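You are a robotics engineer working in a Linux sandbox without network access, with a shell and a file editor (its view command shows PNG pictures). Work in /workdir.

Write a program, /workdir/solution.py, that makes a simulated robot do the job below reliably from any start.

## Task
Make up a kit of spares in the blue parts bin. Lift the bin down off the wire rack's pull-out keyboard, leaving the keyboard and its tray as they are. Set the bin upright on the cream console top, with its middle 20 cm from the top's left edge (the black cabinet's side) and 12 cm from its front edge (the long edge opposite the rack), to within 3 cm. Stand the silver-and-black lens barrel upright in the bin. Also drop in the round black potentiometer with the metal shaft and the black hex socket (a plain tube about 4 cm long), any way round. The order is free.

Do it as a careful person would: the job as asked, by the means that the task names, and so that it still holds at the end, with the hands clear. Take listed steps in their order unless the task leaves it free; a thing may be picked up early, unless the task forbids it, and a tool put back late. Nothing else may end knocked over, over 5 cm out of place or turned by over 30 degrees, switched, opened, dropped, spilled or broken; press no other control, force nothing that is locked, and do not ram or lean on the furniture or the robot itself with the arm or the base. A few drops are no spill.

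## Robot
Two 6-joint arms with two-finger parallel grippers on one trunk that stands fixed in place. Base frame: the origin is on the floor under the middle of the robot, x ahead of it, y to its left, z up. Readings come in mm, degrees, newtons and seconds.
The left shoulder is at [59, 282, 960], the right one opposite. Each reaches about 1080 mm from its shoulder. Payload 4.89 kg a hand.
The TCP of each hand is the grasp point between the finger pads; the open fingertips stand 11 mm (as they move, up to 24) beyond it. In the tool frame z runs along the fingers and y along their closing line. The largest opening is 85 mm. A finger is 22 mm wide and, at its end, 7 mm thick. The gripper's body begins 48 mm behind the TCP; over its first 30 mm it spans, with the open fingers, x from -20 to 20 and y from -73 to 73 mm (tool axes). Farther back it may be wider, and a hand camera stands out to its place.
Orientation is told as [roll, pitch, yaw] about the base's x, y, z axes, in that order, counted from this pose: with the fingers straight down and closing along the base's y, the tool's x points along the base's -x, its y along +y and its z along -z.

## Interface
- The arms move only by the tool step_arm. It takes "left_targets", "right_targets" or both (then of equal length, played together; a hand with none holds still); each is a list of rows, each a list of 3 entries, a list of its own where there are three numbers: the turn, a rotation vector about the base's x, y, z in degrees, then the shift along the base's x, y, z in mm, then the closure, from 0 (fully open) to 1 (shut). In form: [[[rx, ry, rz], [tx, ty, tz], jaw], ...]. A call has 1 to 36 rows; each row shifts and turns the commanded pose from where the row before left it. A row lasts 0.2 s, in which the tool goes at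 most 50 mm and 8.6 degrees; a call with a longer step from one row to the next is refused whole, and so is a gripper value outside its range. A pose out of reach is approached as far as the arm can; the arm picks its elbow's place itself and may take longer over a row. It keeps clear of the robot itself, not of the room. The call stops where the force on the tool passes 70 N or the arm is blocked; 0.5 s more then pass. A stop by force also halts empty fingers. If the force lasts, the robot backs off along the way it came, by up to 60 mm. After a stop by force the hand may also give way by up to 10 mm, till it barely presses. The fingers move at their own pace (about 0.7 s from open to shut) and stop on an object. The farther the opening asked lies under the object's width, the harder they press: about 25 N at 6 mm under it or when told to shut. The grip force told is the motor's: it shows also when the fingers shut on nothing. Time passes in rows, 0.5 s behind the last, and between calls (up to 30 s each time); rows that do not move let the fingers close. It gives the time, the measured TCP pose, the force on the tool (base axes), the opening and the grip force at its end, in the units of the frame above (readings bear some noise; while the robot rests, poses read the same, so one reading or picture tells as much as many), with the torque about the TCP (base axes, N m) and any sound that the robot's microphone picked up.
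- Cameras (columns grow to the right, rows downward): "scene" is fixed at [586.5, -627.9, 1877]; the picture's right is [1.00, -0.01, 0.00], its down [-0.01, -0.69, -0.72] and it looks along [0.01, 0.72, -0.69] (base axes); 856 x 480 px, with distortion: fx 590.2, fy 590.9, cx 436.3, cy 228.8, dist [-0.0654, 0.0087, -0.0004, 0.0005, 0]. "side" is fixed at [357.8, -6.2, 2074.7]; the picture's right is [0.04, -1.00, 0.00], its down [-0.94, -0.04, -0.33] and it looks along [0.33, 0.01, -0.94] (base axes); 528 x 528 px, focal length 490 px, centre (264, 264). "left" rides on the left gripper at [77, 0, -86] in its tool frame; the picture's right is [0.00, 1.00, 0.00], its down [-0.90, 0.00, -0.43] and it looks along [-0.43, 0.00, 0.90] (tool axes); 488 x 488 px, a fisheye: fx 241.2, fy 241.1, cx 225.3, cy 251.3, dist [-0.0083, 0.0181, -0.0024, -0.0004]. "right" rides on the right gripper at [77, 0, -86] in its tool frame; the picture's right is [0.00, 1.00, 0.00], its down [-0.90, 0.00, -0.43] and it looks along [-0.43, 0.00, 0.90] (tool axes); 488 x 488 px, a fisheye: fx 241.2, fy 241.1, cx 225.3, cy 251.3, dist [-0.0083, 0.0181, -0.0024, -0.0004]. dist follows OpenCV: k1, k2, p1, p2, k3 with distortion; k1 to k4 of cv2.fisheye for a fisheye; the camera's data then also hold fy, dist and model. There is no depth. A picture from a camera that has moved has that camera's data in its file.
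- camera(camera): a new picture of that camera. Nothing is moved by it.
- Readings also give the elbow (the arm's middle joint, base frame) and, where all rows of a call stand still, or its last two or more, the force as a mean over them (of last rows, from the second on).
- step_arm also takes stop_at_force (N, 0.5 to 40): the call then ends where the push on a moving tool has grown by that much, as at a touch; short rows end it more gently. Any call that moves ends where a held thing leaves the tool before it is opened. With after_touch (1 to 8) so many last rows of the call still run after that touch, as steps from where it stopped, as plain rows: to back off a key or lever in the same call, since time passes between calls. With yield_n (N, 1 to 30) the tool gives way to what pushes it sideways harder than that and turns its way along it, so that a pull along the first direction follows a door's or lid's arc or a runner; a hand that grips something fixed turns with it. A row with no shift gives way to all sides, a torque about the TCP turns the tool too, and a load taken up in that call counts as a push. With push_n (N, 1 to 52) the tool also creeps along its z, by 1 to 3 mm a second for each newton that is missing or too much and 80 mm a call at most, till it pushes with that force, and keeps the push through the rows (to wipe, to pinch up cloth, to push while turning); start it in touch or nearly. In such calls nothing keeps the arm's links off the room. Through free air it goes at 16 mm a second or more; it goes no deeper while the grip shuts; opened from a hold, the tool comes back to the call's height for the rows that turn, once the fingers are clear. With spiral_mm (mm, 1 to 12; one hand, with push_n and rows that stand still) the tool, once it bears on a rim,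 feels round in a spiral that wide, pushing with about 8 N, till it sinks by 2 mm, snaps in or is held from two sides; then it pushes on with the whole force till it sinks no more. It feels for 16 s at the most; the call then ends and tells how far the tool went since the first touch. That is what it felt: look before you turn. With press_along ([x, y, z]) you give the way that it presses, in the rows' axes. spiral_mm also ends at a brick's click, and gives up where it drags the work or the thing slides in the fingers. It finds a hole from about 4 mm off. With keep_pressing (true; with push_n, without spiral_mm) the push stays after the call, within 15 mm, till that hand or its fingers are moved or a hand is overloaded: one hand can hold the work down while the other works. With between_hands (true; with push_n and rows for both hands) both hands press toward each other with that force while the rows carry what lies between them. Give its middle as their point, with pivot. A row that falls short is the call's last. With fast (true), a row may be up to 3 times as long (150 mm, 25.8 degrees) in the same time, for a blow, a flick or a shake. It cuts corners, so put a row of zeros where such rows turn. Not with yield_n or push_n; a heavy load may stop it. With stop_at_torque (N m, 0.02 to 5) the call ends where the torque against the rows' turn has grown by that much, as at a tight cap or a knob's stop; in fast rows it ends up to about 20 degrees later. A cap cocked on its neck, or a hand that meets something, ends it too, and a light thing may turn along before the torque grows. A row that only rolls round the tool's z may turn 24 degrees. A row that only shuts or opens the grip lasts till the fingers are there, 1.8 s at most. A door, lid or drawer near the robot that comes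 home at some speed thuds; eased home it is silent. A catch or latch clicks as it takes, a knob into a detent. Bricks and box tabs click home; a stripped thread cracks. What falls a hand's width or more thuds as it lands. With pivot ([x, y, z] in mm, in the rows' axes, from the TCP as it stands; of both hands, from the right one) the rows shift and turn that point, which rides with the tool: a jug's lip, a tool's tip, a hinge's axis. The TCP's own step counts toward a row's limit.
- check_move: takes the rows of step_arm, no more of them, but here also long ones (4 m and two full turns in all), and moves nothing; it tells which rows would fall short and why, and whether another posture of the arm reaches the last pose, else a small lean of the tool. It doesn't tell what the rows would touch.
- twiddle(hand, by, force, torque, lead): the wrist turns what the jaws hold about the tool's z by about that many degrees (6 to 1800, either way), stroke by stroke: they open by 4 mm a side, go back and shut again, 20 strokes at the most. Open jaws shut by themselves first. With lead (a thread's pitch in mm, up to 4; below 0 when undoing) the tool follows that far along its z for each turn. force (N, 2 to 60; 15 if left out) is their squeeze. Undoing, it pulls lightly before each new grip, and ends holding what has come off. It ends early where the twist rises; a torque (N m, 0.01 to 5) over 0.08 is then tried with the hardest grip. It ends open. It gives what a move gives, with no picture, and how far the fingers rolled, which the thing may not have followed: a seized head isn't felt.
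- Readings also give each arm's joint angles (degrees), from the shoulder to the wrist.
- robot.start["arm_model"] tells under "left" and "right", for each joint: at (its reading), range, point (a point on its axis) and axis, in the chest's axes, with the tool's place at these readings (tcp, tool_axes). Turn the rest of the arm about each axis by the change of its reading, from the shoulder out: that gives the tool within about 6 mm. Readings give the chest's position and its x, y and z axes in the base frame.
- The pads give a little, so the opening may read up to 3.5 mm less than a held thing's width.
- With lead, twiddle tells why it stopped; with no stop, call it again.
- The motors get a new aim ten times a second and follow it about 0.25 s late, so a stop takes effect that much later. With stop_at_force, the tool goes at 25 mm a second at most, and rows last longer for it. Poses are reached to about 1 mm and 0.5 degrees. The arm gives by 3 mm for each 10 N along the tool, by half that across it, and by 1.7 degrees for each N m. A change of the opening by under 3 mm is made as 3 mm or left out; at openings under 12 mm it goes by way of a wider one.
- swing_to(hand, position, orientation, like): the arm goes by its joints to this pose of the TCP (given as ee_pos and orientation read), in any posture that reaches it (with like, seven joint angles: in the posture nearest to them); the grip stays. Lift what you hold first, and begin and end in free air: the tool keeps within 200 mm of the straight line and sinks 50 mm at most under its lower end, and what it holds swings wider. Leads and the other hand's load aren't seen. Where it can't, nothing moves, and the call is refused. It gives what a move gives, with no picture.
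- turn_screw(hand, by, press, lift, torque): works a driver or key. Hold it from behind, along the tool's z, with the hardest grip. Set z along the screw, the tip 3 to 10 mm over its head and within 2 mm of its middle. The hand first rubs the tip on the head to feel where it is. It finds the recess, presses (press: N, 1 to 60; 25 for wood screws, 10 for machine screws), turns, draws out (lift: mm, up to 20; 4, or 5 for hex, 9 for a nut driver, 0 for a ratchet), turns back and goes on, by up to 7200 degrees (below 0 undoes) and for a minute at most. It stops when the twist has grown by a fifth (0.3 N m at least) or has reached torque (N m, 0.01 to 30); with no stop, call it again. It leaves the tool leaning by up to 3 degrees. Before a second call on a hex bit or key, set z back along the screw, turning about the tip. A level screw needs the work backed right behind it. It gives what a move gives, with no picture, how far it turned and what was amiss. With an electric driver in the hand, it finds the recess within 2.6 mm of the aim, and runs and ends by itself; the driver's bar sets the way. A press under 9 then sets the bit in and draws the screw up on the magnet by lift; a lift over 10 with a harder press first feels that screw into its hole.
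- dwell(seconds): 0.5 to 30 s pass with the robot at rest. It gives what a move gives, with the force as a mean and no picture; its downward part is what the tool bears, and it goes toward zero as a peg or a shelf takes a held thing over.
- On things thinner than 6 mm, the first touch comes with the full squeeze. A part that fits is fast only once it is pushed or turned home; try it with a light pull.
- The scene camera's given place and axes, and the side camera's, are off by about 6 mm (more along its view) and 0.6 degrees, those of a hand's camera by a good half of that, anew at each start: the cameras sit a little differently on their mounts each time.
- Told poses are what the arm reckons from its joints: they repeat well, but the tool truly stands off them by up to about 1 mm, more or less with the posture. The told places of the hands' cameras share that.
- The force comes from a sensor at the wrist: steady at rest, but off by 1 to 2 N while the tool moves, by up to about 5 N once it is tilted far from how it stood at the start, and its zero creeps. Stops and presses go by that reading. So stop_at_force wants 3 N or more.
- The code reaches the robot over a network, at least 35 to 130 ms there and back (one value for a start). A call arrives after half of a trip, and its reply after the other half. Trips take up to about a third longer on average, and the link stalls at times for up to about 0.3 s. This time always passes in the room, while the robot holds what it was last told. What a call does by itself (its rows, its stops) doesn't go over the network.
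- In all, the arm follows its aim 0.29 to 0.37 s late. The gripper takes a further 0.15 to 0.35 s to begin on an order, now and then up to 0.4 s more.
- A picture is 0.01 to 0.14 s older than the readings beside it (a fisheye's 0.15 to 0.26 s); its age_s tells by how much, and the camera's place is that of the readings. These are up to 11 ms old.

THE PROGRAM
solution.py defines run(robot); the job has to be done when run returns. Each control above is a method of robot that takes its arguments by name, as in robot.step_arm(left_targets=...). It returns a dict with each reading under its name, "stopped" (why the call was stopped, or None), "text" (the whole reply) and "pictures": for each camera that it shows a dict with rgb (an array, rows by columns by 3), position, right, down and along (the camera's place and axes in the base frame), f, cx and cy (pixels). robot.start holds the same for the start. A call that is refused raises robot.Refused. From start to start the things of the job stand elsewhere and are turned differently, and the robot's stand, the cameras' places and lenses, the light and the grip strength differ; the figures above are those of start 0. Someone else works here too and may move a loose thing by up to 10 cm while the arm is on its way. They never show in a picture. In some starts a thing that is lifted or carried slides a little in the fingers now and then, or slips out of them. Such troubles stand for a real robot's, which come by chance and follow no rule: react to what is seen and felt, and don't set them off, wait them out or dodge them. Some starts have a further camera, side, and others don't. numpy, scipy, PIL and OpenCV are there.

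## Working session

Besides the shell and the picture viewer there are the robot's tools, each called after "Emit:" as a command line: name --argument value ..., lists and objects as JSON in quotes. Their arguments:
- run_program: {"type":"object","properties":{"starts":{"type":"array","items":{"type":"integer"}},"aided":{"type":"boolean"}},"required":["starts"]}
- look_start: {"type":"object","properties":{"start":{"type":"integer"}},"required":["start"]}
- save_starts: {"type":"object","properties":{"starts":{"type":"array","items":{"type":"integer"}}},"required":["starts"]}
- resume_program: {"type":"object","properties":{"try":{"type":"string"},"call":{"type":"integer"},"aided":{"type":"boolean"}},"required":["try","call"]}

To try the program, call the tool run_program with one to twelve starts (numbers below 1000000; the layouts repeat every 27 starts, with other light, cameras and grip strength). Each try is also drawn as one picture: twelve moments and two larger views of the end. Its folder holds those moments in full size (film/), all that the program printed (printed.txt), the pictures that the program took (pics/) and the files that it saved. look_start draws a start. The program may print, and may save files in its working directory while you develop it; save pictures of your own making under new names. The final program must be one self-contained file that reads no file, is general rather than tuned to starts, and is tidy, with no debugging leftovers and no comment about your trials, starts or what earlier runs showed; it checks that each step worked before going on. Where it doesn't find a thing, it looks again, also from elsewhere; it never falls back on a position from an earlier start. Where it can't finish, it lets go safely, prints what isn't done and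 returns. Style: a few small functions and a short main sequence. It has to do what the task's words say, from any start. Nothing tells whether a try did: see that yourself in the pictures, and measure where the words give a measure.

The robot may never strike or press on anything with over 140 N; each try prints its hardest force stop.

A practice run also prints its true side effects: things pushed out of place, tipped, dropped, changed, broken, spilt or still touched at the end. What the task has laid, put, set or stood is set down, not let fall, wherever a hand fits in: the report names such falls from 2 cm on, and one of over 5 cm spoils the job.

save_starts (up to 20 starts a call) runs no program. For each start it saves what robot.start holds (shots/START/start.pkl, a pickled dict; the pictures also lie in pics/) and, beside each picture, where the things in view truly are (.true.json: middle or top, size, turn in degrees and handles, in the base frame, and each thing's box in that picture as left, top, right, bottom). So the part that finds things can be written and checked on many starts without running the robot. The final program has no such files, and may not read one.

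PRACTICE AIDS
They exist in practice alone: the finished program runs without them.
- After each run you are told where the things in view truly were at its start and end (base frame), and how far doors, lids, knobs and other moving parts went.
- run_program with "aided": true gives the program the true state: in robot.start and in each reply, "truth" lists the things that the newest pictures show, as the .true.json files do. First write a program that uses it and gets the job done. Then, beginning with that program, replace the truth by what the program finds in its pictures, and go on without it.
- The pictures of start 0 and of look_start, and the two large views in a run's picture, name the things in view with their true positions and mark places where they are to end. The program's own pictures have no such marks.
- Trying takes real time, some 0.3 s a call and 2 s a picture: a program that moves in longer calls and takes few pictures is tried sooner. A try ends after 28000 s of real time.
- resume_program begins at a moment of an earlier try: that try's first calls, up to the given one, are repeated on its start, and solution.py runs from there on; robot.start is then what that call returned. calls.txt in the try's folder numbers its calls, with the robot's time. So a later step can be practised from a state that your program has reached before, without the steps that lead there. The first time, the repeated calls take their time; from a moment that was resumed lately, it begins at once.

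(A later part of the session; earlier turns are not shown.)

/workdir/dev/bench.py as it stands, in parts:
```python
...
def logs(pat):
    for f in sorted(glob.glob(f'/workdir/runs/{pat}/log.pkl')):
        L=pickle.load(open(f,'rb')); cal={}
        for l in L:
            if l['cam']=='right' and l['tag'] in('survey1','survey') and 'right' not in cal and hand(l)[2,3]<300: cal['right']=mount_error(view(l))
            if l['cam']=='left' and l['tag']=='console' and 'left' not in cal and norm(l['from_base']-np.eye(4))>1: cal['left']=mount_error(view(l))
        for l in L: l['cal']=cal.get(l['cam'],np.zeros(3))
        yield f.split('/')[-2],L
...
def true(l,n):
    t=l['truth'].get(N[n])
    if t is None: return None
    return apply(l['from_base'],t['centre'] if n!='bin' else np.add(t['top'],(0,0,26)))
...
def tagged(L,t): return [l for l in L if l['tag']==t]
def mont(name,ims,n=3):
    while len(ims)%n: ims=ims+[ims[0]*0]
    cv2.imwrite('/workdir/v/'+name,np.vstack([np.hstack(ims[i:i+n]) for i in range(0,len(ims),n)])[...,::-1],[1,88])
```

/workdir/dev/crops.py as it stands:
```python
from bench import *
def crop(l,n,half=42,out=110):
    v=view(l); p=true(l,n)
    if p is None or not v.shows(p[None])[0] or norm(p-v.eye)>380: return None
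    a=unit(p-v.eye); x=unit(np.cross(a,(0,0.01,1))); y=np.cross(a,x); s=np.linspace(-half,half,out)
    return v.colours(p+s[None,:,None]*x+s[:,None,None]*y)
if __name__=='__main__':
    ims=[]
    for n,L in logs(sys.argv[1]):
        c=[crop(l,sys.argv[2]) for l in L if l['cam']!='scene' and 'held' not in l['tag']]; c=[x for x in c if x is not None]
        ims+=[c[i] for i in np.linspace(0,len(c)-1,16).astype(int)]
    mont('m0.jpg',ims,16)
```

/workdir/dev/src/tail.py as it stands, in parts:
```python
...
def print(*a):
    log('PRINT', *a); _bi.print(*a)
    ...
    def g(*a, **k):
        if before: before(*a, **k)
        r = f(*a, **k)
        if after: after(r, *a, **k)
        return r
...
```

Emit:
run_program --starts '[59,60,61,62]' --aided true

```text
start 59: the program ran to its end; ended at 742 s after 331 calls; force stops 0; side effects: focus lens tipped; focus lens was dropped, not set down; focus lens was let fall 9 cm into its place; picture: runs/011_start59/film.png
truly, at the start (base frame, mm): parts bin top [790.0, 154.0, 1240.0], turned -45.0 degrees; console top top [580.0, 85.0, 920.0], turned -45.0 degrees; focus lens middle [586.0, 243.0, 943.0], turned 75.0 degrees; ten turn potentiometer middle [844.0, -37.0, 931.0], turned -70.0 degrees; hex socket middle [794.0, -38.0, 927.0], turned 80.0 degrees; tape measure middle [712.0, -80.0, 958.0], turned -45.0 degrees; record sheet middle [707.0, -96.0, 920.0], its own corners [[598.0, -95.0, 920.0], [697.0, -205.0, 920.0], [816.0, -98.0, 920.0], [717.0, 12.0, 921.0]], 100% lying open; gauge bar middle [797.0, -200.0, 922.0], turned -125.0 degrees
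truly, at the end (base frame, mm): parts bin top [476.0, 119.0, 924.0], turned -46.0 degrees; console top top [580.0, 85.0, 920.0], turned -45.0 degrees; focus lens middle [491.0, 171.0, 942.0], turned 122.0 degrees; ten turn potentiometer middle [744.0, -46.0, 932.0], turned -93.0 degrees; hex socket middle [527.0, 111.0, 931.0], turned 8.0 degrees; right cabinet door middle [484.0, 800.0, 1331.0], turned to 0.0 degrees (shut 0.0, open 96.0); tray keyboard escape key middle [718.0, 331.0, 1237.0], slid to -0.0 (shut 0.0, open 3.0); monitor menu button middle [772.0, 408.0, 1372.0], slid to -0.0 (shut 0.0, open 2.0); monitor minus button middle [789.0, 391.0, 1372.0], slid to -0.0 (shut 0.0, open 2.0); cabinet handle middle [340.0, 893.0, 1266.0], turned to -0.0 degrees (shut 0.0, open 80.0); monitor plus button middle [807.0, 373.0, 1372.0], slid to -0.0 (shut 0.0, open 2.0)
truly, parts that move: tray keyboard space key slides from 0 (shut) to 3 (open) mm: -0 at the start, -0 to -0 on the way, -0 at the end; fuse case lid turns from 0 (shut) to 160 (open) degrees: -0 at the start, -0 to -0 on the way, -0 at the end; keyboard tray slides from 0 (shut) to 200 (open) mm: 200 at the start, 200 to 200 on the way, 200 at the end; tip box lid turns from 0 (shut) to 150 (open) degrees: -0 at the start, -0 to -0 on the way, -0 at the end; tray keyboard escape key slides from 0 (shut) to 3 (open) mm: -0 at the start, -0 to -0 on the way, -0 at the end; right cabinet door turns from 0 (shut) to 96 (open) degrees: 0 at the start, 0 to 0 on the way, 0 at the end; monitor menu button slides from 0 (shut) to 2 (open) mm: -0 at the start, -0 to -0 on the way, -0 at the end; monitor minus button slides from 0 (shut) to 2 (open) mm: -0 at the start, -0 to -0 on the way, -0 at the end
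Looking again: the right arm stopped short: None.
Looking again: the right arm stopped short: None.
Looking again: the lens is not where it was.
Looking again: the lens is not where it was.
Looking again: the lens is not where it was.
Looking again: the lens is not where it was.
Looking again: the lens is not where it was.
Not seen in place: the potentiometer, the lens.

start 60: the program ran to its end; ended at 655 s after 319 calls; force stops 0; side effects: focus lens tipped; focus lens was let fall 3 cm into its place; picture: runs/011_start60/film.png
truly, at the start (base frame, mm): parts bin top [790.0, 154.0, 1240.0], turned -45.0 degrees; console top top [580.0, 85.0, 920.0], turned -45.0 degrees; focus lens middle [545.0, 202.0, 943.0], turned -134.0 degrees; ten turn potentiometer middle [844.0, -37.0, 931.0], turned -70.0 degrees; hex socket middle [794.0, -38.0, 927.0], turned 80.0 degrees; tape measure middle [712.0, -80.0, 958.0], turned -45.0 degrees; record sheet middle [707.0, -96.0, 920.0], its own corners [[598.0, -95.0, 920.0], [697.0, -205.0, 920.0], [816.0, -98.0, 920.0], [717.0, 12.0, 921.0]], 100% lying open; gauge bar middle [797.0, -200.0, 922.0], turned -125.0 degrees
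truly, at the end (base frame, mm): parts bin top [475.0, 122.0, 924.0], turned -45.0 degrees; console top top [580.0, 85.0, 920.0], turned -45.0 degrees; focus lens middle [582.0, 156.0, 938.0], turned 126.0 degrees; ten turn potentiometer middle [745.0, -45.0, 932.0], turned -93.0 degrees; hex socket middle [470.0, 57.0, 931.0], turned -119.0 degrees; right cabinet door middle [484.0, 800.0, 1331.0], turned to 0.0 degrees (shut 0.0, open 96.0); tray keyboard escape key middle [718.0, 331.0, 1237.0], slid to -0.0 (shut 0.0, open 3.0); monitor menu button middle [772.0, 408.0, 1372.0], slid to -0.0 (shut 0.0, open 2.0); monitor minus button middle [789.0, 391.0, 1372.0], slid to -0.0 (shut 0.0, open 2.0); cabinet handle middle [340.0, 893.0, 1266.0], turned to -0.0 degrees (shut 0.0, open 80.0); monitor plus button middle [807.0, 373.0, 1372.0], slid to -0.0 (shut 0.0, open 2.0)
truly, parts that move: tray keyboard space key slides from 0 (shut) to 3 (open) mm: -0 at the start, -0 to -0 on the way, -0 at the end; fuse case lid turns from 0 (shut) to 160 (open) degrees: -0 at the start, -0 to -0 on the way, -0 at the end; keyboard tray slides from 0 (shut) to 200 (open) mm: 200 at the start, 200 to 200 on the way, 200 at the end; tray keyboard escape key slides from 0 (shut) to 3 (open) mm: -0 at the start, -0 to -0 on the way, -0 at the end; tip box lid turns from 0 (shut) to 150 (open) degrees: -0 at the start, -0 to -0 on the way, -0 at the end; right cabinet door turns from 0 (shut) to 96 (open) degrees: 0 at the start, 0 to 0 on the way, 0 at the end; monitor menu button slides from 0 (shut) to 2 (open) mm: -0 at the start, -0 to -0 on the way, -0 at the end; monitor minus button slides from 0 (shut) to 2 (open) mm: -0 at the start, -0 to -0 on the way, -0 at the end
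Looking again: the right arm stopped short: None.
Looking again: the potentiometer did not get to its place.
Looking again: the right arm stopped short: None.
Looking again: the potentiometer is not where it was.
Looking again: the potentiometer is not where it was.
Looking again: the potentiometer is not where it was.
Looking again: the potentiometer is not where it was.
Looking again: the potentiometer is not where it was.
Not seen in place: the potentiometer, the lens.

start 61: the program ran to its end; ended at 458 s after 223 calls; force stops 0; side effects: focus lens tipped; focus lens was let fall 4 cm into its place; picture: runs/011_start61/film.png
truly, at the start (base frame, mm): parts bin top [825.0, 118.0, 1240.0], turned -45.0 degrees; console top top [615.0, 49.0, 920.0], turned -45.0 degrees; focus lens middle [598.0, -68.0, 943.0], turned 82.0 degrees; ten turn potentiometer middle [879.0, -73.0, 931.0], turned -70.0 degrees; hex socket middle [829.0, -74.0, 927.0], turned 80.0 degrees
truly, at the end (base frame, mm): parts bin top [508.0, 85.0, 924.0], turned -45.0 degrees; console top top [615.0, 49.0, 920.0], turned -45.0 degrees; focus lens middle [574.0, -77.0, 939.0], turned 128.0 degrees; ten turn potentiometer middle [529.0, 54.0, 936.0], turned -165.0 degrees; hex socket middle [776.0, -72.0, 927.0], turned 103.0 degrees; right cabinet door middle [520.0, 765.0, 1331.0], turned to 0.0 degrees (shut 0.0, open 96.0); cabinet handle middle [375.0, 858.0, 1266.0], turned to -0.0 degrees (shut 0.0, open 80.0); tray keyboard escape key middle [753.0, 296.0, 1237.0], slid to -0.0 (shut 0.0, open 3.0); monitor menu button middle [807.0, 373.0, 1372.0], slid to -0.0 (shut 0.0, open 2.0)
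truly, parts that move: tray keyboard space key slides from 0 (shut) to 3 (open) mm: -0 at the start, -0 to -0 on the way, -0 at the end; fuse case lid turns from 0 (shut) to 160 (open) degrees: -0 at the start, -0 to -0 on the way, -0 at the end; keyboard tray slides from 0 (shut) to 200 (open) mm: 200 at the start, 200 to 200 on the way, 200 at the end; tray keyboard escape key slides from 0 (shut) to 3 (open) mm: -0 at the start, -0 to -0 on the way, -0 at the end; tip box lid turns from 0 (shut) to 150 (open) degrees: -0 at the start, -0 to -0 on the way, -0 at the end; right cabinet door turns from 0 (shut) to 96 (open) degrees: 0 at the start, 0 to 0 on the way, 0 at the end; cabinet handle turns from 0 (shut) to 80 (open) degrees: -0 at the start, -0 to -0 on the way, -0 at the end; monitor menu button slides from 0 (shut) to 2 (open) mm: -0 at the start, -0 to -0 on the way, -0 at the end
Looking again: the right arm stopped short: None.
Looking again: the potentiometer did not get to its place.
Looking again: the right arm stopped short: None.
Not seen in place: the socket, the lens.

start 62: the program ran to its end; ended at 378 s after 198 calls; force stops 0; side effects: keyboard tray was changed; picture: runs/011_start62/film.png
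truly, at the start (base frame, mm): parts bin top [825.0, 188.0, 1240.0], turned -45.0 degrees; console top top [615.0, 120.0, 920.0], turned -45.0 degrees; focus lens middle [623.0, 40.0, 943.0], turned 109.0 degrees; ten turn potentiometer middle [879.0, -2.0, 931.0], turned -70.0 degrees; hex socket middle [829.0, -3.0, 927.0], turned 80.0 degrees; tape measure middle [747.0, -45.0, 958.0], turned -45.0 degrees; record sheet middle [742.0, -61.0, 920.0], its own corners [[634.0, -59.0, 920.0], [733.0, -169.0, 920.0], [851.0, -62.0, 920.0], [752.0, 48.0, 921.0]], 100% lying open
truly, at the end (base frame, mm): parts bin top [508.0, 154.0, 924.0], turned -45.0 degrees; console top top [615.0, 120.0, 920.0], turned -45.0 degrees; focus lens middle [480.0, 182.0, 947.0], turned 129.0 degrees; ten turn potentiometer middle [500.0, 119.0, 946.0], turned 65.0 degrees; hex socket middle [568.0, 91.0, 931.0], turned -134.0 degrees; right cabinet door middle [520.0, 836.0, 1331.0], turned to 0.0 degrees (shut 0.0, open 96.0); monitor menu button middle [807.0, 443.0, 1372.0], slid to -0.0 (shut 0.0, open 2.0); tray keyboard escape key middle [775.0, 389.0, 1237.0], slid to -0.0 (shut 0.0, open 3.0); monitor minus button middle [825.0, 426.0, 1372.0], slid to -0.0 (shut 0.0, open 2.0)
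truly, parts that move: tray keyboard space key slides from 0 (shut) to 3 (open) mm: -0 at the start, -0 to -0 on the way, -0 at the end; fuse case lid turns from 0 (shut) to 160 (open) degrees: -0 at the start, -0 to -0 on the way, -0 at the end; keyboard tray slides from 0 (shut) to 200 (open) mm: 200 at the start, 166.4 to 200 on the way, 166.4 at the end; tray keyboard escape key slides from 0 (shut) to 3 (open) mm: -0 at the start, -0 to -0 on the way, -0 at the end; tip box lid turns from 0 (shut) to 150 (open) degrees: -0 at the start, -0 to -0 on the way, -0 at the end; right cabinet door turns from 0 (shut) to 96 (open) degrees: 0 at the start, 0 to 0 on the way, 0 at the end; monitor menu button slides from 0 (shut) to 2 (open) mm: -0 at the start, -0 to -0 on the way, -0 at the end; monitor minus button slides from 0 (shut) to 2 (open) mm: -0 at the start, -0 to -0 on the way, -0 at the end
Looking again: the right arm stopped short: None.
Looking again: the right arm stopped short: None.
Looking again: the right arm stopped short: None.
The kit is made up.
```

```bash
cd /workdir/runs; for n in 62 61; do echo == $n; grep -v -E "mount|top fit|top score|console err" 011_start$n/out.txt | sed -e 's/ cpu [0-9]*//' -e 's/potentiometer/pot/g' | cut -c1-200; done
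```

```text
== 62
   37 survey 1 bin [399. 366. 347.] e2 soc [540. 236.   8.]L e2 pot [576. 272.  12.]L e3 len [364. 122.  23.]S e2 ring:0.54 soc90:0.48 pot90:0.48
   37 plan bin left cost 8.0 op 36 head 90 z [0.0, 0.42, -0.91] room 11 goal [200. 120.  30.] room 33
   53    track bin [-0.7 -0.2  0.7] err [-1.1 -2.1  1.2]
   59    shut w 2.7 at [301. 364. 363.] F [1.4, 0.8, -0.3]
   64    way 16 [299, 332, 438] [209, 82, 438] [102, 120, 124] [102, 120, 124]
   79    lowered to 8.2 w 2.7
  105 survey 2 bin [200. 120.  30.] e1 soc [540. 236.   8.]L e2 pot [575. 272.  12.]L e3 len [365. 121.  23.]S e3 ring:0.53 soc90:0.5 pot90:0.5
  105 plan socket right cost 7.0 op 35.0 head -248 z [0.01, 0.23, -0.97] room 10 goal [240. 150.  12.] room 15
  116    score 0.6
  116    track socket [0.  0.3 0. ] err [ 1.8 -0.1  0.5]
  121    shut w 14.8 at [539. 231.  30.] F [0.0, -0.5, 2.4]
  124    way 16 [539, 226, 57] [539, 226, 57] [238, 145, 161] [238, 145, 111]
  131    CHAOS drop socket [237. 145.  99.]
  132 PRINT Looking again: the right arm stopped short: None.
  151 survey 3 bin [200. 120.  30.] e1 soc [289. 116.  12.]L e2 pot [576. 272.  12.]L e4 len [363. 121.  23.]S e1 ring:0.52 soc90:0.66 pot90:0.43
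  151 plan pot right cost 10.0 op 43.0 head -30 z [-0.27, 0.36, -0.89] room 13 goal [240. 120.  16.] room 12
  167    score 0.52
  167    track pot [-2.2  1.2  0. ] err [1.3 0.7 0.5]
  174    shut w 23.1 at [589. 261.  31.] F [0.8, -1.6, -0.1]
  176    way 16 [594, 254, 56] [504, 204, 106] [407, 161, 109] [311, 118, 113] [221, 118, 113]
  178    CHAOS drop pot [560. 235.  75.]
  180 PRINT Looking again: the right arm stopped short: None.
  202 survey 4 bin [201. 120.  30.] e1 soc [289. 115.  12.]L e2 pot [621. 229.  22.]S e3 len [365. 121.  23.]S e3 ring:0.53 soc90:0.67 pot90:0.26 pot0:0.46
  202 plan pot right cost 2.2 op 43.0 head 60 z [0.15, 0.27, -0.95] room 10 goal [220.  90.  26.] room 11
  216    score 0.45
  216    track pot [-0.5 -0.6  0. ] err [2.5 1.1 0. ]
  222    shut w 22.8 at [620. 227.  27.] F [0.4, -0.1, 0.4]
  224    way 16 [617, 222, 53] [617, 102, 53] [390, 38, 108] [220, 88, 108]
  239    lowered to 2.2 w 22.4
  260 survey 5 bin [200. 120.  30.] e1 soc [289. 115.  12.]L e2 pot [221.  87.  26.]S e2 len [364. 120.  23.]S e1 ring:0.5 soc90:0.64 pot90:0.27 pot0:0.54
  260 plan lens right cost 0.2 op 57.0 head 60 z [-0.05, -0.09, -0.99] room 12 goal [160. 120.  27.] room 12
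  273    score 0.33
  273    track lens [0.  0.5 0. ] err [1.5 0.4 0. ]
  279    shut w 36.4 at [364. 122.  36.] F [-0.1, 0.2, 0.3]
  282    way 16 [366, 123, 64] [366, 123, 64] [329, 121, 118] [159, 121, 118]
  285    stop right [358. 128.  86.] w 36.4 F [-1.0, 0.9, -1.4] stopped in row 12 (right hand): the arm was blocked; the commanded pose is now the measured one 
  285    CHAOS drop lens [358. 128.  86.]
  286 PRINT Looking again: the right arm stopped short: None.
  286    way 16 [357, 128, 85] [357, 128, 85] [365, 121, 61] [365, 121, 61]
  291    lowered to 20.4 w 36.4
  298    TRAY 166.4
  313 survey 6 bin [201. 119.  30.] e1 soc [289. 115.  12.]L e2 pot [221.  87.  26.]S e2 len [365. 120.  23.]S e2 ring:0.52 soc90:0.66 pot90:0.25 pot0:0.54
  313 plan lens right cost 0.0 op 57.0 head -240 z [-0.0, 0.0, -1.0] room 10 goal [161. 119.  27.] room 15
  325    score 0.41
  325    track lens [0. 1. 0.] err [1.8 1.6 0. ]
  331    shut w 36.7 at [365. 121.  35.] F [0.2, -0.3, 0.3]
  333    way 16 [365, 121, 64] [365, 121, 64] [331, 119, 117] [161, 119, 117]
  344    lowered to -0.1 w 36.7
  366 survey 7 bin [200. 119.  30.] e1 soc [289. 115.  12.]L e2 pot [221.  87.  26.]S e1 len [163. 118.  27.]S e2 ring:0.53 soc90:0.66 pot90:0.27 pot0:0.45
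  378 PRINT The kit is made up.
== 61
   38 survey 1 bin [399. 366. 346.] e2 soc [540. 234.   8.]L e1 pot [575. 270.  12.]L e1 len [372.  76.  23.]S e1 ring:0.51 soc90:0.49 pot90:0.45
   38 plan bin right cost 11.0 op 36 head 90 z [0.03, 0.65, -0.76] room 10 goal [200. 120.  30.] room 34
   47    track bin [ 0.8 -0.6 -0. ] err [-0.3 -2.6  0.3]
   53    shut w 3.3 at [302. 365. 359.] F [-0.8, 1.7, 0.0]
   58    way 16 [300, 315, 425] [210, 65, 425] [102, 120, 124] [102, 120, 124]
   75    lowered to 2.7 w 3.0
   98 survey 2 bin [200. 119.  30.] e1 soc [540. 234.   8.]L e1 pot [575. 270.  12.]L e2 len [372.  76.  23.]S e1 ring:0.53 soc90:0.51 pot90:0.47
   98 plan socket right cost 7.0 op 35.0 head -248 z [0.01, 0.23, -0.97] room 10 goal [240. 149.  12.] room 15
  109    score 0.6
  109    track socket [-0.1  0.3  0. ] err [ 0.4 -0.1  0.5]
  114    shut w 14.4 at [540. 229.  31.] F [0.2, 1.0, 3.0]
  116    way 16 [539, 225, 56] [539, 225, 56] [237, 145, 161] [237, 145, 111]
  118    CHAOS drop socket [482. 210.  77.]
  120 PRINT Looking again: the right arm stopped short: None.
  167 survey 3 bin [200. 119.  30.] e1 soc NONE pot [575. 271.  12.]L e1 len [372.  76.  23.]S e1 ring:0.54 soc90:0.17 pot90:0.5 soc0:0.03
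  167 plan pot right cost 10.0 op 43.0 head -210 z [-0.27, 0.36, -0.89] room 11 goal [240. 119.  16.] room 12
  191    score 0.52
  191    track pot [0.8 0.7 0. ] err [1.6 0.3 0.5]
  198    shut w 23.3 at [591. 259.  30.] F [0.0, 1.7, 1.1]
  201    way 16 [597, 252, 57] [507, 202, 107] [239, 100, 113] [239, 100, 113]
  204    CHAOS drop pot [506. 202. 106.]
  208 PRINT Looking again: the pot did not get to its place.
  254 survey 4 bin [200. 119.  30.] e1 soc NONE pot [646. 146.  12.]L e2 len [373.  76.  23.]S e1 ring:0.52 soc90:0.13 pot90:0.5 soc0:0.23
  254 plan pot right cost 0.0 op 43.0 head 40 z [0.0, 0.0, -1.0] room 13 goal [240. 119.  16.] room 11
  276    score 0.32
  276    track pot [-0.5  0.1  0. ] err [1.4 0.6 0.5]
  280    stop right [638. 140.  27.] w 42.9 F [-0.7, 0.4, 0.1]  
  282    shut w 22.6 at [637. 140.  29.] F [-1.2, 0.7, 4.2]
  285    way 16 [637, 140, 54] [547, 20, 54] [405, 60, 107] [235, 110, 107]
  299    lowered to 4.1 w 22.6
  346 survey 5 bin [200. 119.  30.] e1 soc NONE pot [238. 112.  16.]L e1 len [372.  76.  23.]S e1 ring:0.53 soc90:0.23 pot90:0.57 soc0:0.09
  346 plan lens right cost 0.0 op 57.0 head 75 z [0.0, 0.0, -1.0] room 15 goal [160. 119.  27.] room 12
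  368    score 0.41
  368    track lens [-0.5 -2.   0. ] err [-0.5 -1.5  0. ]
  375    shut w 36.6 at [372.  74.  35.] F [-0.5, 1.0, 0.0]
  378    way 16 [372, 74, 63] [372, 74, 63] [330, 69, 117] [160, 119, 117]
  382    CHAOS drop lens [357.  73.  87.]
  384 PRINT Looking again: the right arm stopped short: None.
  430 survey 6 bin [199. 119.  30.] e1 soc NONE pot [238. 112.  16.]L e2 len NONE ring:0.24 soc90:0.24 pot90:0.58 soc0:0.11 len90:0.29
  458 PRINT Not seen in place: the socket, the lens.
```

```bash
cd /workdir/runs; for n in 59 60; do echo == $n; grep -v -E "mount|top fit|top score|console err| way |shut w" 011_start$n/out.txt | sed -e 's/ cpu [0-9]*//' -e 's/potentiometer/pot/g' -e 's/bin \[[^]]*\] e[0-9]* //' | sed -n '8,48p' | cut -c1-170; done; cd ../dev; cat > t_last.py <<'E'
from crops import *
ims=[]
for a in sys.argv[1:]:
    pat,tag,part=a.split(':'); n,L=next(logs(pat)); g=tagged(L,tag)
    for l in g: l['truth']=g[-1]['truth']
    c=[x for x in (crop(l,part,half=55) for l in g) if x is not None]; print(a,true(g[-1],part),len(c)); ims+=(c+[c[0]*0]*10)[:10]
mont('m0.jpg',[cv2.resize(i,None,fx=1.5,fy=1.5) for i in ims],10)
E
python3 t_last.py 011*61:survey6:socket 011*61:survey6:lens 011*59:survey6:potentiometer 011*59:survey6:lens 011*60:survey8:potentiometer 011*60:survey8:lens
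```

```text
== 59
  124    track socket [-0.4 -0.1  0. ] err [-0.8 -1.2  0.5]
  144    lowered to 0.2 w 15.9
  168 survey 3 soc [244. 150.  12.]L e1 pot [573. 273.  12.]L e1 len [193. 288.  23.]S e2 ring:0.48 soc90:0.7 pot90:0.44
  168 plan pot right cost 10.0 op 43.0 head -209 z [-0.28, 0.35, -0.89] room 10 goal [202. 120.  16.] room 12
  179    score 0.38
  179    track pot [-0.1 -0.7  0. ] err [ 0.4 -1.4  0.5]
  191    CHAOS drop pot [493. 196. 113.]
  192 PRINT Looking again: the right arm stopped short: None.
  236 survey 4 soc [243. 150.  12.]L e1 pot NONE len [193. 289.  23.]S e3 ring:0.51 soc90:0.71 pot90:0.18 pot0:0.0
  236 plan lens right cost 6.2 op 57.0 head 90 z [0.0, 0.5, -0.87] room 16 goal [162. 120.  27.] room 12
  259    score 0.45
  259    track lens [-0.5  0.   0. ] err [0.5 2.4 0. ]
  272    CHAOS drop lens [175. 153. 121.]
  274 PRINT Looking again: the right arm stopped short: None.
  320 survey 5 soc [244. 152.  12.]L e1 pot NONE len [176. 168.  22.]L e1 ring:0.22 soc90:0.68 pot90:0.17 pot0:0.09 len90:0.43
  320 plan lens left cost 12.2 op 57.0 head -100 z [0.11, 0.66, -0.74] room -0 goal [202. 121.  27.] room 3
  356    score 0.38
  356 PRINT Looking again: the lens is not where it was.
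  409 survey 6 soc [244. 152.  12.]L e1 pot NONE len [176. 168.  22.]L e1 ring:0.22 soc90:0.68 pot90:0.19 pot0:0.09 len90:0.41
  409 plan lens left cost 12.2 op 57.0 head -101 z [0.12, 0.66, -0.74] room -1 goal [201. 122.  27.] room 4
  444    score 0.35
  444 PRINT Looking again: the lens is not where it was.
  496 survey 7 soc [244. 152.  12.]L e1 pot NONE len [177. 168.  22.]L e1 ring:0.22 soc90:0.69 pot90:0.15 pot0:0.08 len90:0.41
  496 plan lens right cost 20.2 op 57.0 head 84 z [0.08, 0.8, -0.59] room 2 goal [161. 122.  27.] room 16
  521    score -0.0
  521 PRINT Looking again: the lens is not where it was.
  564 survey 8 soc [244. 152.  12.]L e1 pot NONE len [177. 167.  22.]L e1 ring:0.22 soc90:0.68 pot90:0.22 pot0:0.1 len90:0.42
  564 plan lens left cost 12.2 op 57.0 head -100 z [0.11, 0.66, -0.74] room -0 goal [202. 121.  27.] room 3
  596    score 0.34
  596 PRINT Looking again: the lens is not where it was.
  648 survey 9 soc [244. 152.  12.]L e1 pot NONE len [176. 168.  22.]L e1 ring:0.22 soc90:0.69 pot90:0.16 pot0:0.08 len90:0.4
  648 plan lens right cost 20.2 op 57.0 head 80 z [0.15, 0.8, -0.59] room -3 goal [161. 122.  27.] room 16
  674    score -0.0
  674 PRINT Looking again: the lens is not where it was.
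  718 survey 10 soc [244. 152.  12.]L e1 pot NONE len [178. 168.  22.]L e1 ring:0.22 soc90:0.67 pot90:0.18 pot0:0.08 len90:0.39
  742 PRINT Not seen in place: the pot, the lens.
== 60
  107    track socket [ 0.2 -0.2  0. ] err [-0.9 -1.1  0.5]
  122    CHAOS drop socket [238. 147.  99.]
  124 PRINT Looking again: the right arm stopped short: None.
  143 survey 3 soc [244.  70.  12.]L e4 pot [574. 268.  12.]L e1 len [193. 228.  23.]S e1 ring:0.46 soc90:0.68 pot90:0.48
  143 plan pot right cost 10.0 op 43.0 head -209 z [-0.28, 0.35, -0.89] room 10 goal [260. 122.  16.] room 14
  155    score 0.49
  155    track pot [-0.3  0.3  0. ] err [-0.5 -0.6  0.5]
  166    CHAOS drop pot [505. 200. 106.]
  171 PRINT Looking again: the pot did not get to its place.
  215 survey 4 soc [243.  70.  12.]L e3 pot NONE len [193. 228.  23.]S e1 ring:0.49 soc90:0.71 pot90:0.21 pot0:0.05
  215 plan lens right cost 1.0 op 57.0 head 90 z [0.0, 0.21, -0.98] room 3 goal [160. 122.  27.] room 16
  236    score 0.46
  236    track lens [0.5 0.  0. ] err [-0.6 -0.1  0. ]
  247    CHAOS drop lens [240. 221.  69.]
  249 PRINT Looking again: the right arm stopped short: None.
  295 survey 5 soc [243.  69.  12.]L e4 pot [249. 229.  12.]L e264 len NONE ring:0.24 soc90:0.69 pot90:0.36 len90:0.49
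  295 plan pot right cost 14.2 op 43.0 head 90 z [-0.19, 0.32, -0.93] room 7 goal [201. 120.  16.] room 18
  318    score -0.0
  318 PRINT Looking again: the pot is not where it was.
  362 survey 6 soc [243.  69.  12.]L e4 pot [249. 230.  12.]L e264 len NONE ring:0.24 soc90:0.69 pot90:0.35 pot0:0.21 len90:0.5
  362 plan pot right cost 14.2 op 43.0 head -269 z [-0.19, 0.31, -0.93] room 9 goal [220. 120.  16.] room 10
  387    score 0.51
  387 PRINT Looking again: the pot is not where it was.
  434 survey 7 soc [243.  69.  12.]L e4 pot [248. 230.  12.]L e264 len NONE ring:0.23 soc90:0.67 pot90:0.35 pot0:0.21 len90:0.5
  434 plan pot right cost 14.2 op 43.0 head 89 z [-0.18, 0.32, -0.93] room 6 goal [220. 120.  16.] room 10
  457    score -0.0
  457 PRINT Looking again: the pot is not where it was.
  502 survey 8 soc [243.  69.  12.]L e4 pot [248. 230.  12.]L e264 len NONE ring:0.23 soc90:0.7 pot90:0.35 pot0:0.21 len90:0.51
  502 plan pot right cost 14.2 op 43.0 head 88 z [-0.18, 0.32, -0.93] room 6 goal [220. 120.  16.] room 10
  524    score -0.0
  524 PRINT Looking again: the pot is not where it was.
  570 survey 9 soc [243.  69.  12.]L e3 pot [248. 230.  12.]L e264 len NONE ring:0.23 soc90:0.7 pot90:0.35 pot0:0.2 len90:0.5
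  570 plan pot right cost 14.2 op 43.0 head 90 z [-0.19, 0.32, -0.93] room 7 goal [200. 120.  16.] room 18
  594    score -0.0
  594 PRINT Looking again: the pot is not where it was.
  637 survey 10 soc [243.  69.  12.]L e4 pot [249. 229.  12.]L e263 len NONE ring:0.23 soc90:0.69 pot90:0.36 len90:0.52
  654 PRINT Not seen in place: the pot, the lens.
011*61:survey6:socket [500.5 198.7   7. ] 8
011*61:survey6:lens [361.4  52.1  19. ] 8
011*59:survey6:potentiometer [508.6 195.8  12. ] 9
011*59:survey6:lens [176.4 168.5  22. ] 8
011*60:survey8:potentiometer [510.1 193.8  12. ] 9
011*60:survey8:lens [252.8 221.5  18. ] 9
```

View /workdir/v/m0.jpg

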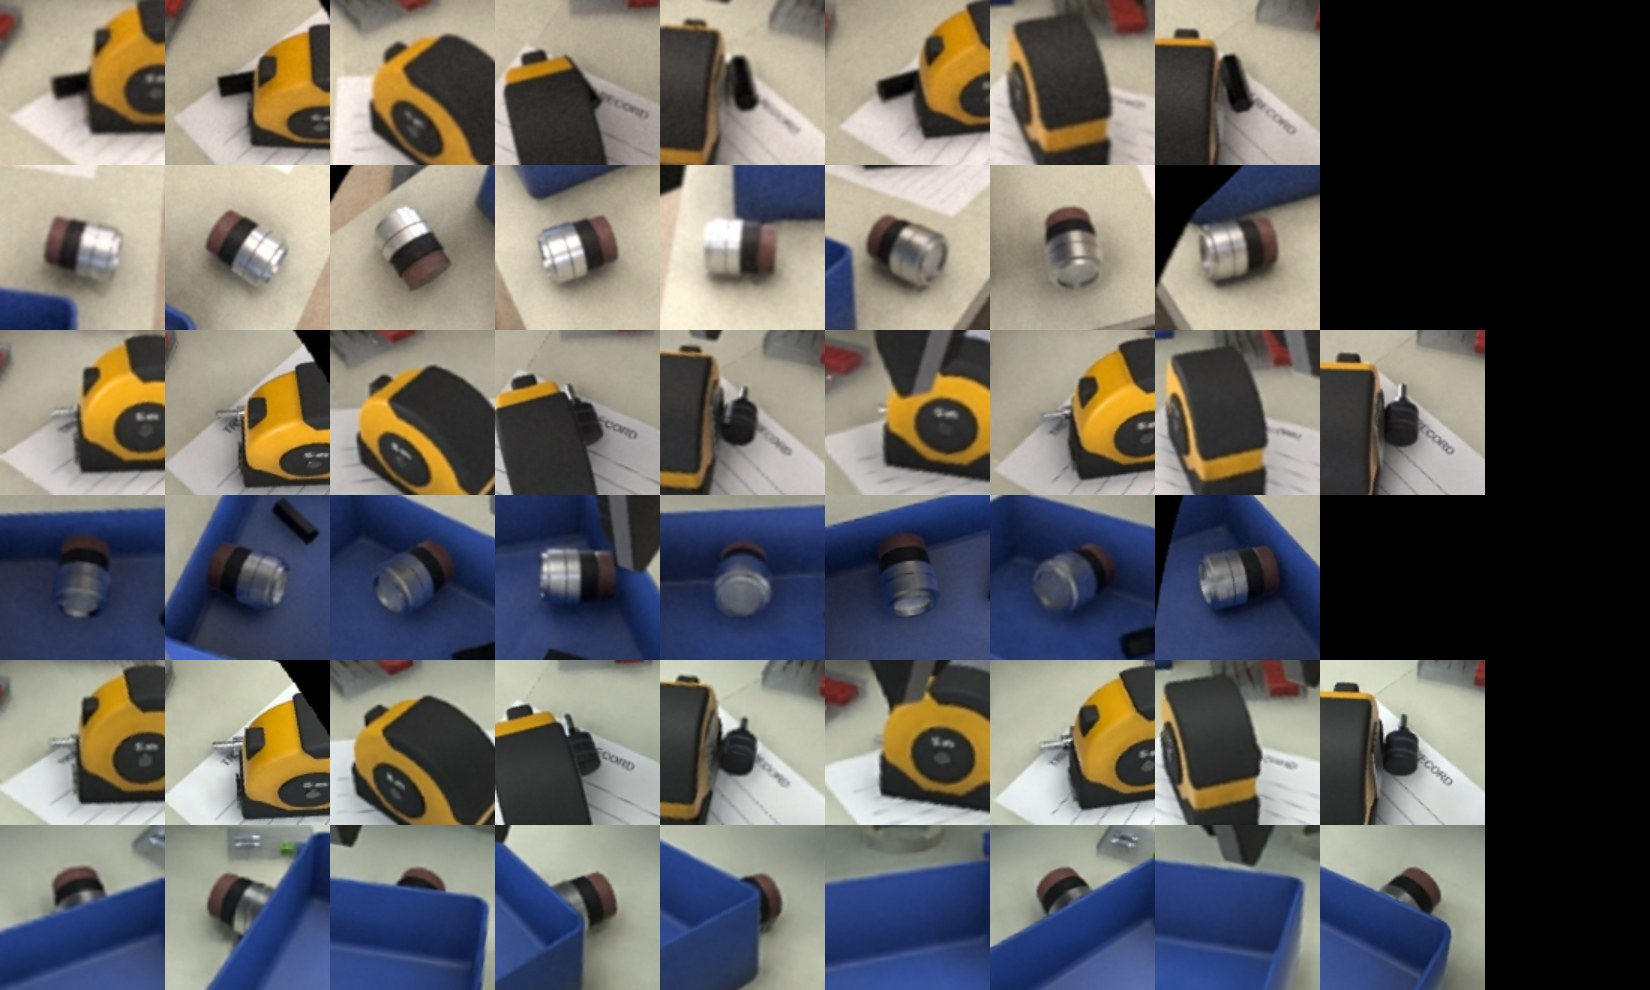

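```bash
cd /workdir/dev; cat build.sh; wc -l src/*.py; cat src/a_geometry.py
```

```text
#!/bin/sh
cd /workdir/dev
cat src/a_geometry.py src/b_vision.py src/c_robot.py src/d_job.py > kit.py
if [ "$1" = final ]; then cp kit.py ../solution.py; else cat kit.py src/tail.py | sed "s/^_CHAOS = 0/_CHAOS = ${1:-0}/" > ../solution.py; fi
python3 -c "import kit" && wc -l kit.py
  168 src/a_geometry.py
  309 src/b_vision.py
  179 src/c_robot.py
  266 src/d_job.py
   98 src/tail.py
 1020 total
"""Makes up a kit of spares in the blue parts bin.

Lengths are in mm and angles in degrees. Poses are 4x4 matrices in the console's frame: the origin is the top's
front left corner, x runs along the front edge, y toward the rack and z up.
"""
from collections import Counter, namedtuple
from contextlib import suppress
from itertools import islice, product

import cv2
import numpy as np
from numpy.linalg import inv, norm
from scipy import ndimage, optimize, signal
from scipy.spatial.transform import Rotation

TOP_SIZE, TOP_HEIGHT = (930, 490), 920
BIN_GOAL = np.array([200, 120, 30])
BIN_FLOOR = 4
TALLEST_CLUTTER, VOXEL = 100, 5
ROUNDS = 20

# Boxes (low corner, high corner) that the arms keep off.
TRAY = np.array([(148, 240, 258), (692, 500, 293)])
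KEYBOARD = np.array([(190, 298, 293), (660, 470, 318)])
FURNITURE = np.array([
    TRAY, KEYBOARD,
    [(0, 0, -920), (930, 900, -20)],  # console
    [(0, 485, 0), (930, 1000, 1200)],  # rack
    [(745, 128, 0), (930, 490, 210)],  # wooden box
    [(925, -150, -920), (1500, 500, 1500)],  # pillar
    [(-1000, 500, -920), (0, 1000, 1200)]])  # cabinet

# Half sizes and corner radius of each thing, about its middle.
SIZES = {'bin': (99.5, 74, 30, 10), 'socket': (7.5, 7.5, 20, 7.5),
         'potentiometer': (11.5, 11.5, 22, 11.5), 'lens': (18.5, 18.5, 23, 18.5)}

# How each part looks: cylinders (from, to, radius, finish) along its z.
BLACK, METAL, MIRROR = (255, 0, 255), (0, 255, 255), (0, 0, 255)
PARTS = {'socket': [(-20, 20, 7.5, BLACK)],
         'potentiometer': [(-22, 1, 11.5, BLACK), (1, 8, 4.5, METAL), (8, 22, 3, METAL)],
         'lens': [(-23, -3, 15.5, BLACK), (-3, 21, 18.5, MIRROR), (21, 23, 17.5, METAL)]}
STANDING, LYING = 0, 90
SPOTS_IN_BIN = {'socket': (55, 32), 'potentiometer': (50, -30), 'lens': (-40, 0)}

# Where a hand camera is held to see the top or the keyboard: its place, and the hand's heading and lean.
LOOKOUTS = [((170, 30, 300), 75, 8), ((50, 130, 220), 20, 20), ((290, 20, 220), 85, 15), ((400, 110, 210), 110, 15),
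            ((480, 0, 220), 90, 15), ((560, 90, 210), 90, 18), ((670, 60, 220), 100, 18)]
OTHER_LOOKOUTS = [((x, y, 200), 80, lean) for x, (y, lean) in product((150, 330, 620), ((-70, 25), (120, 30)))]
KEYBOARD_LOOKOUTS = [((350, 190, 490), 70, 42), ((270, 230, 490), 45, 44), ((480, 190, 490), 105, 42)]

Hold = namedtuple('Hold', 'cost pose opening least most')  # the hand's pose on a thing, and the widths it may close to


class Trouble(Exception):
    """A step that can't go on as planned."""


# ---------------------------------------------------------------- geometry

def pose(position=(0, 0, 0), **turns):
    """The pose at a position, turned about its own axes in the order given."""
    matrix = np.eye(4)
    matrix[:3, 3] = position
    if turns:
        matrix[:3, :3] = Rotation.from_euler(''.join(turns).upper(), list(turns.values()), degrees=True).as_matrix()
    return matrix


FINGERS_DOWN, BACK, HOVER = pose(y=180), pose((0, 0, -75)), pose((0, 0, 78))


def hand_pose(position, heading, lean=0, roll=0):
    """Fingers down and leaning toward the heading, with the camera behind them."""
    return pose(position, z=heading, y=-lean, x=roll) @ FINGERS_DOWN


def apply(poses, points):
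    shift = poses[:3, 3] if poses.ndim == 2 else poses[..., None, :3, 3]
    return np.asarray(points) @ np.swapaxes(poses[..., :3, :3], -1, -2) + shift


def difference(start, goal):
    return Rotation.from_matrix(goal[:3, :3] @ start[:3, :3].T).as_rotvec(degrees=True), goal[:3, 3] - start[:3, 3]


def distance(start, goal):
    return norm(goal[:3, 3] - start[:3, 3])


def between(start, goal, step):
    """Poses on the straight way to the goal, at most a step apart; a degree counts as 6 mm."""
    turn, shift = difference(start, goal)
    shares = np.linspace(0, 1, int(max(norm(shift), 6 * norm(turn)) / step) + 2)[1:, None]
    poses = np.tile(start, (len(shares), 1, 1))
    poses[:, :3, :3] = Rotation.from_rotvec(shares * turn, degrees=True).as_matrix() @ start[:3, :3]
    poses[:, :3, 3] += shares * shift
    return poses


def bearing(vector):
    return np.degrees(np.arctan2(vector[1], vector[0]))


def unit(vectors):
    return vectors / norm(vectors, axis=-1, keepdims=True)


def ramp(values, zero, one):
    return np.clip((values - zero) / (one - zero), 0, 1)


def grid(xs, ys):
    return np.stack(np.broadcast_arrays(xs[None], ys[:, None], 0.0), -1)


def circle(count):
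    angles = (np.arange(count) + 0.5) * 2 * np.pi / count
    return np.c_[np.cos(angles), np.sin(angles)]


def box_distance(beyond):
    """Signed distance from a box, given how far a point lies beyond its faces along each axis."""
    return norm(np.maximum(beyond, 0), axis=-1) + np.minimum(beyond.max(-1), 0)


def outside(name, place, points):
    """How far points lie outside a thing's sides, and beyond its ends."""
    *half, corner = SIZES[name]
    beyond = np.abs(apply(inv(place), points)) - half
    return box_distance(beyond[..., :2] + corner) - corner, beyond[..., 2]


def in_bin(bin_place, point):
    return bin_place is not None and max(outside('bin', bin_place, point)) < 0


def bin_ring(height, inset=0):
    *half, _, corner = SIZES['bin']
    return np.c_[np.sign(circle(16)) * np.subtract(half, corner + inset) + corner * circle(16), np.full(16, height)]


def resting(name, spot, heading, tip, floor=0):
    """The pose of a part that stands or lies at a spot."""
    return pose((*spot, floor + SIZES[name][2 if tip == STANDING else 0]), z=heading, y=tip)


def posture(place):
    return STANDING if place[2, 2] > 0.7 else LYING


def hand_balls(opening):
    """Balls (x, y, z, radius) that fill the fingers, gripper, camera and wrist, in the tool's frame."""
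    half = opening / 2
    tip = min(24, np.sqrt(57 ** 2 - (half - 5) ** 2) - 32)
    finger = [(x, half + 3.5, tip - back, 4) for x in (-7, 0, 7) for back in (4, 11, 18)]
    finger += [(x, half + out, tip - back, r) for x in (-5, 5) for out, back, r in ((7, 28, 7), (8, 38, 8), (15, 50, 13))]
    finger += [(0, half / 2 + 36, tip / 2 - 60, 17), (0, 55, -72, 19)]
    body = [(0, 0, -back, r) for back, r in ((85, 38), (115, 42), (145, 42), (175, 42), (205, 45), (235, 45), (262, 45))]
    body += [(-38, 0, -70, 20), (-38, 0, -100, 20), (55, 0, -108, 12), (84, 0, -97, 20)]
    return np.vstack([finger, np.multiply(finger, (1, -1, 1, 1)), body])


def thing_balls(name, place=np.eye(4)):
    """Balls that fill a thing."""
    *half, radius = SIZES[name]
    centres = product(*(np.linspace(radius - h, h - radius, int((h - radius) / 10 + 1.9)) for h in half))
    return np.insert(apply(place, list(centres)), 3, radius, axis=1)
```

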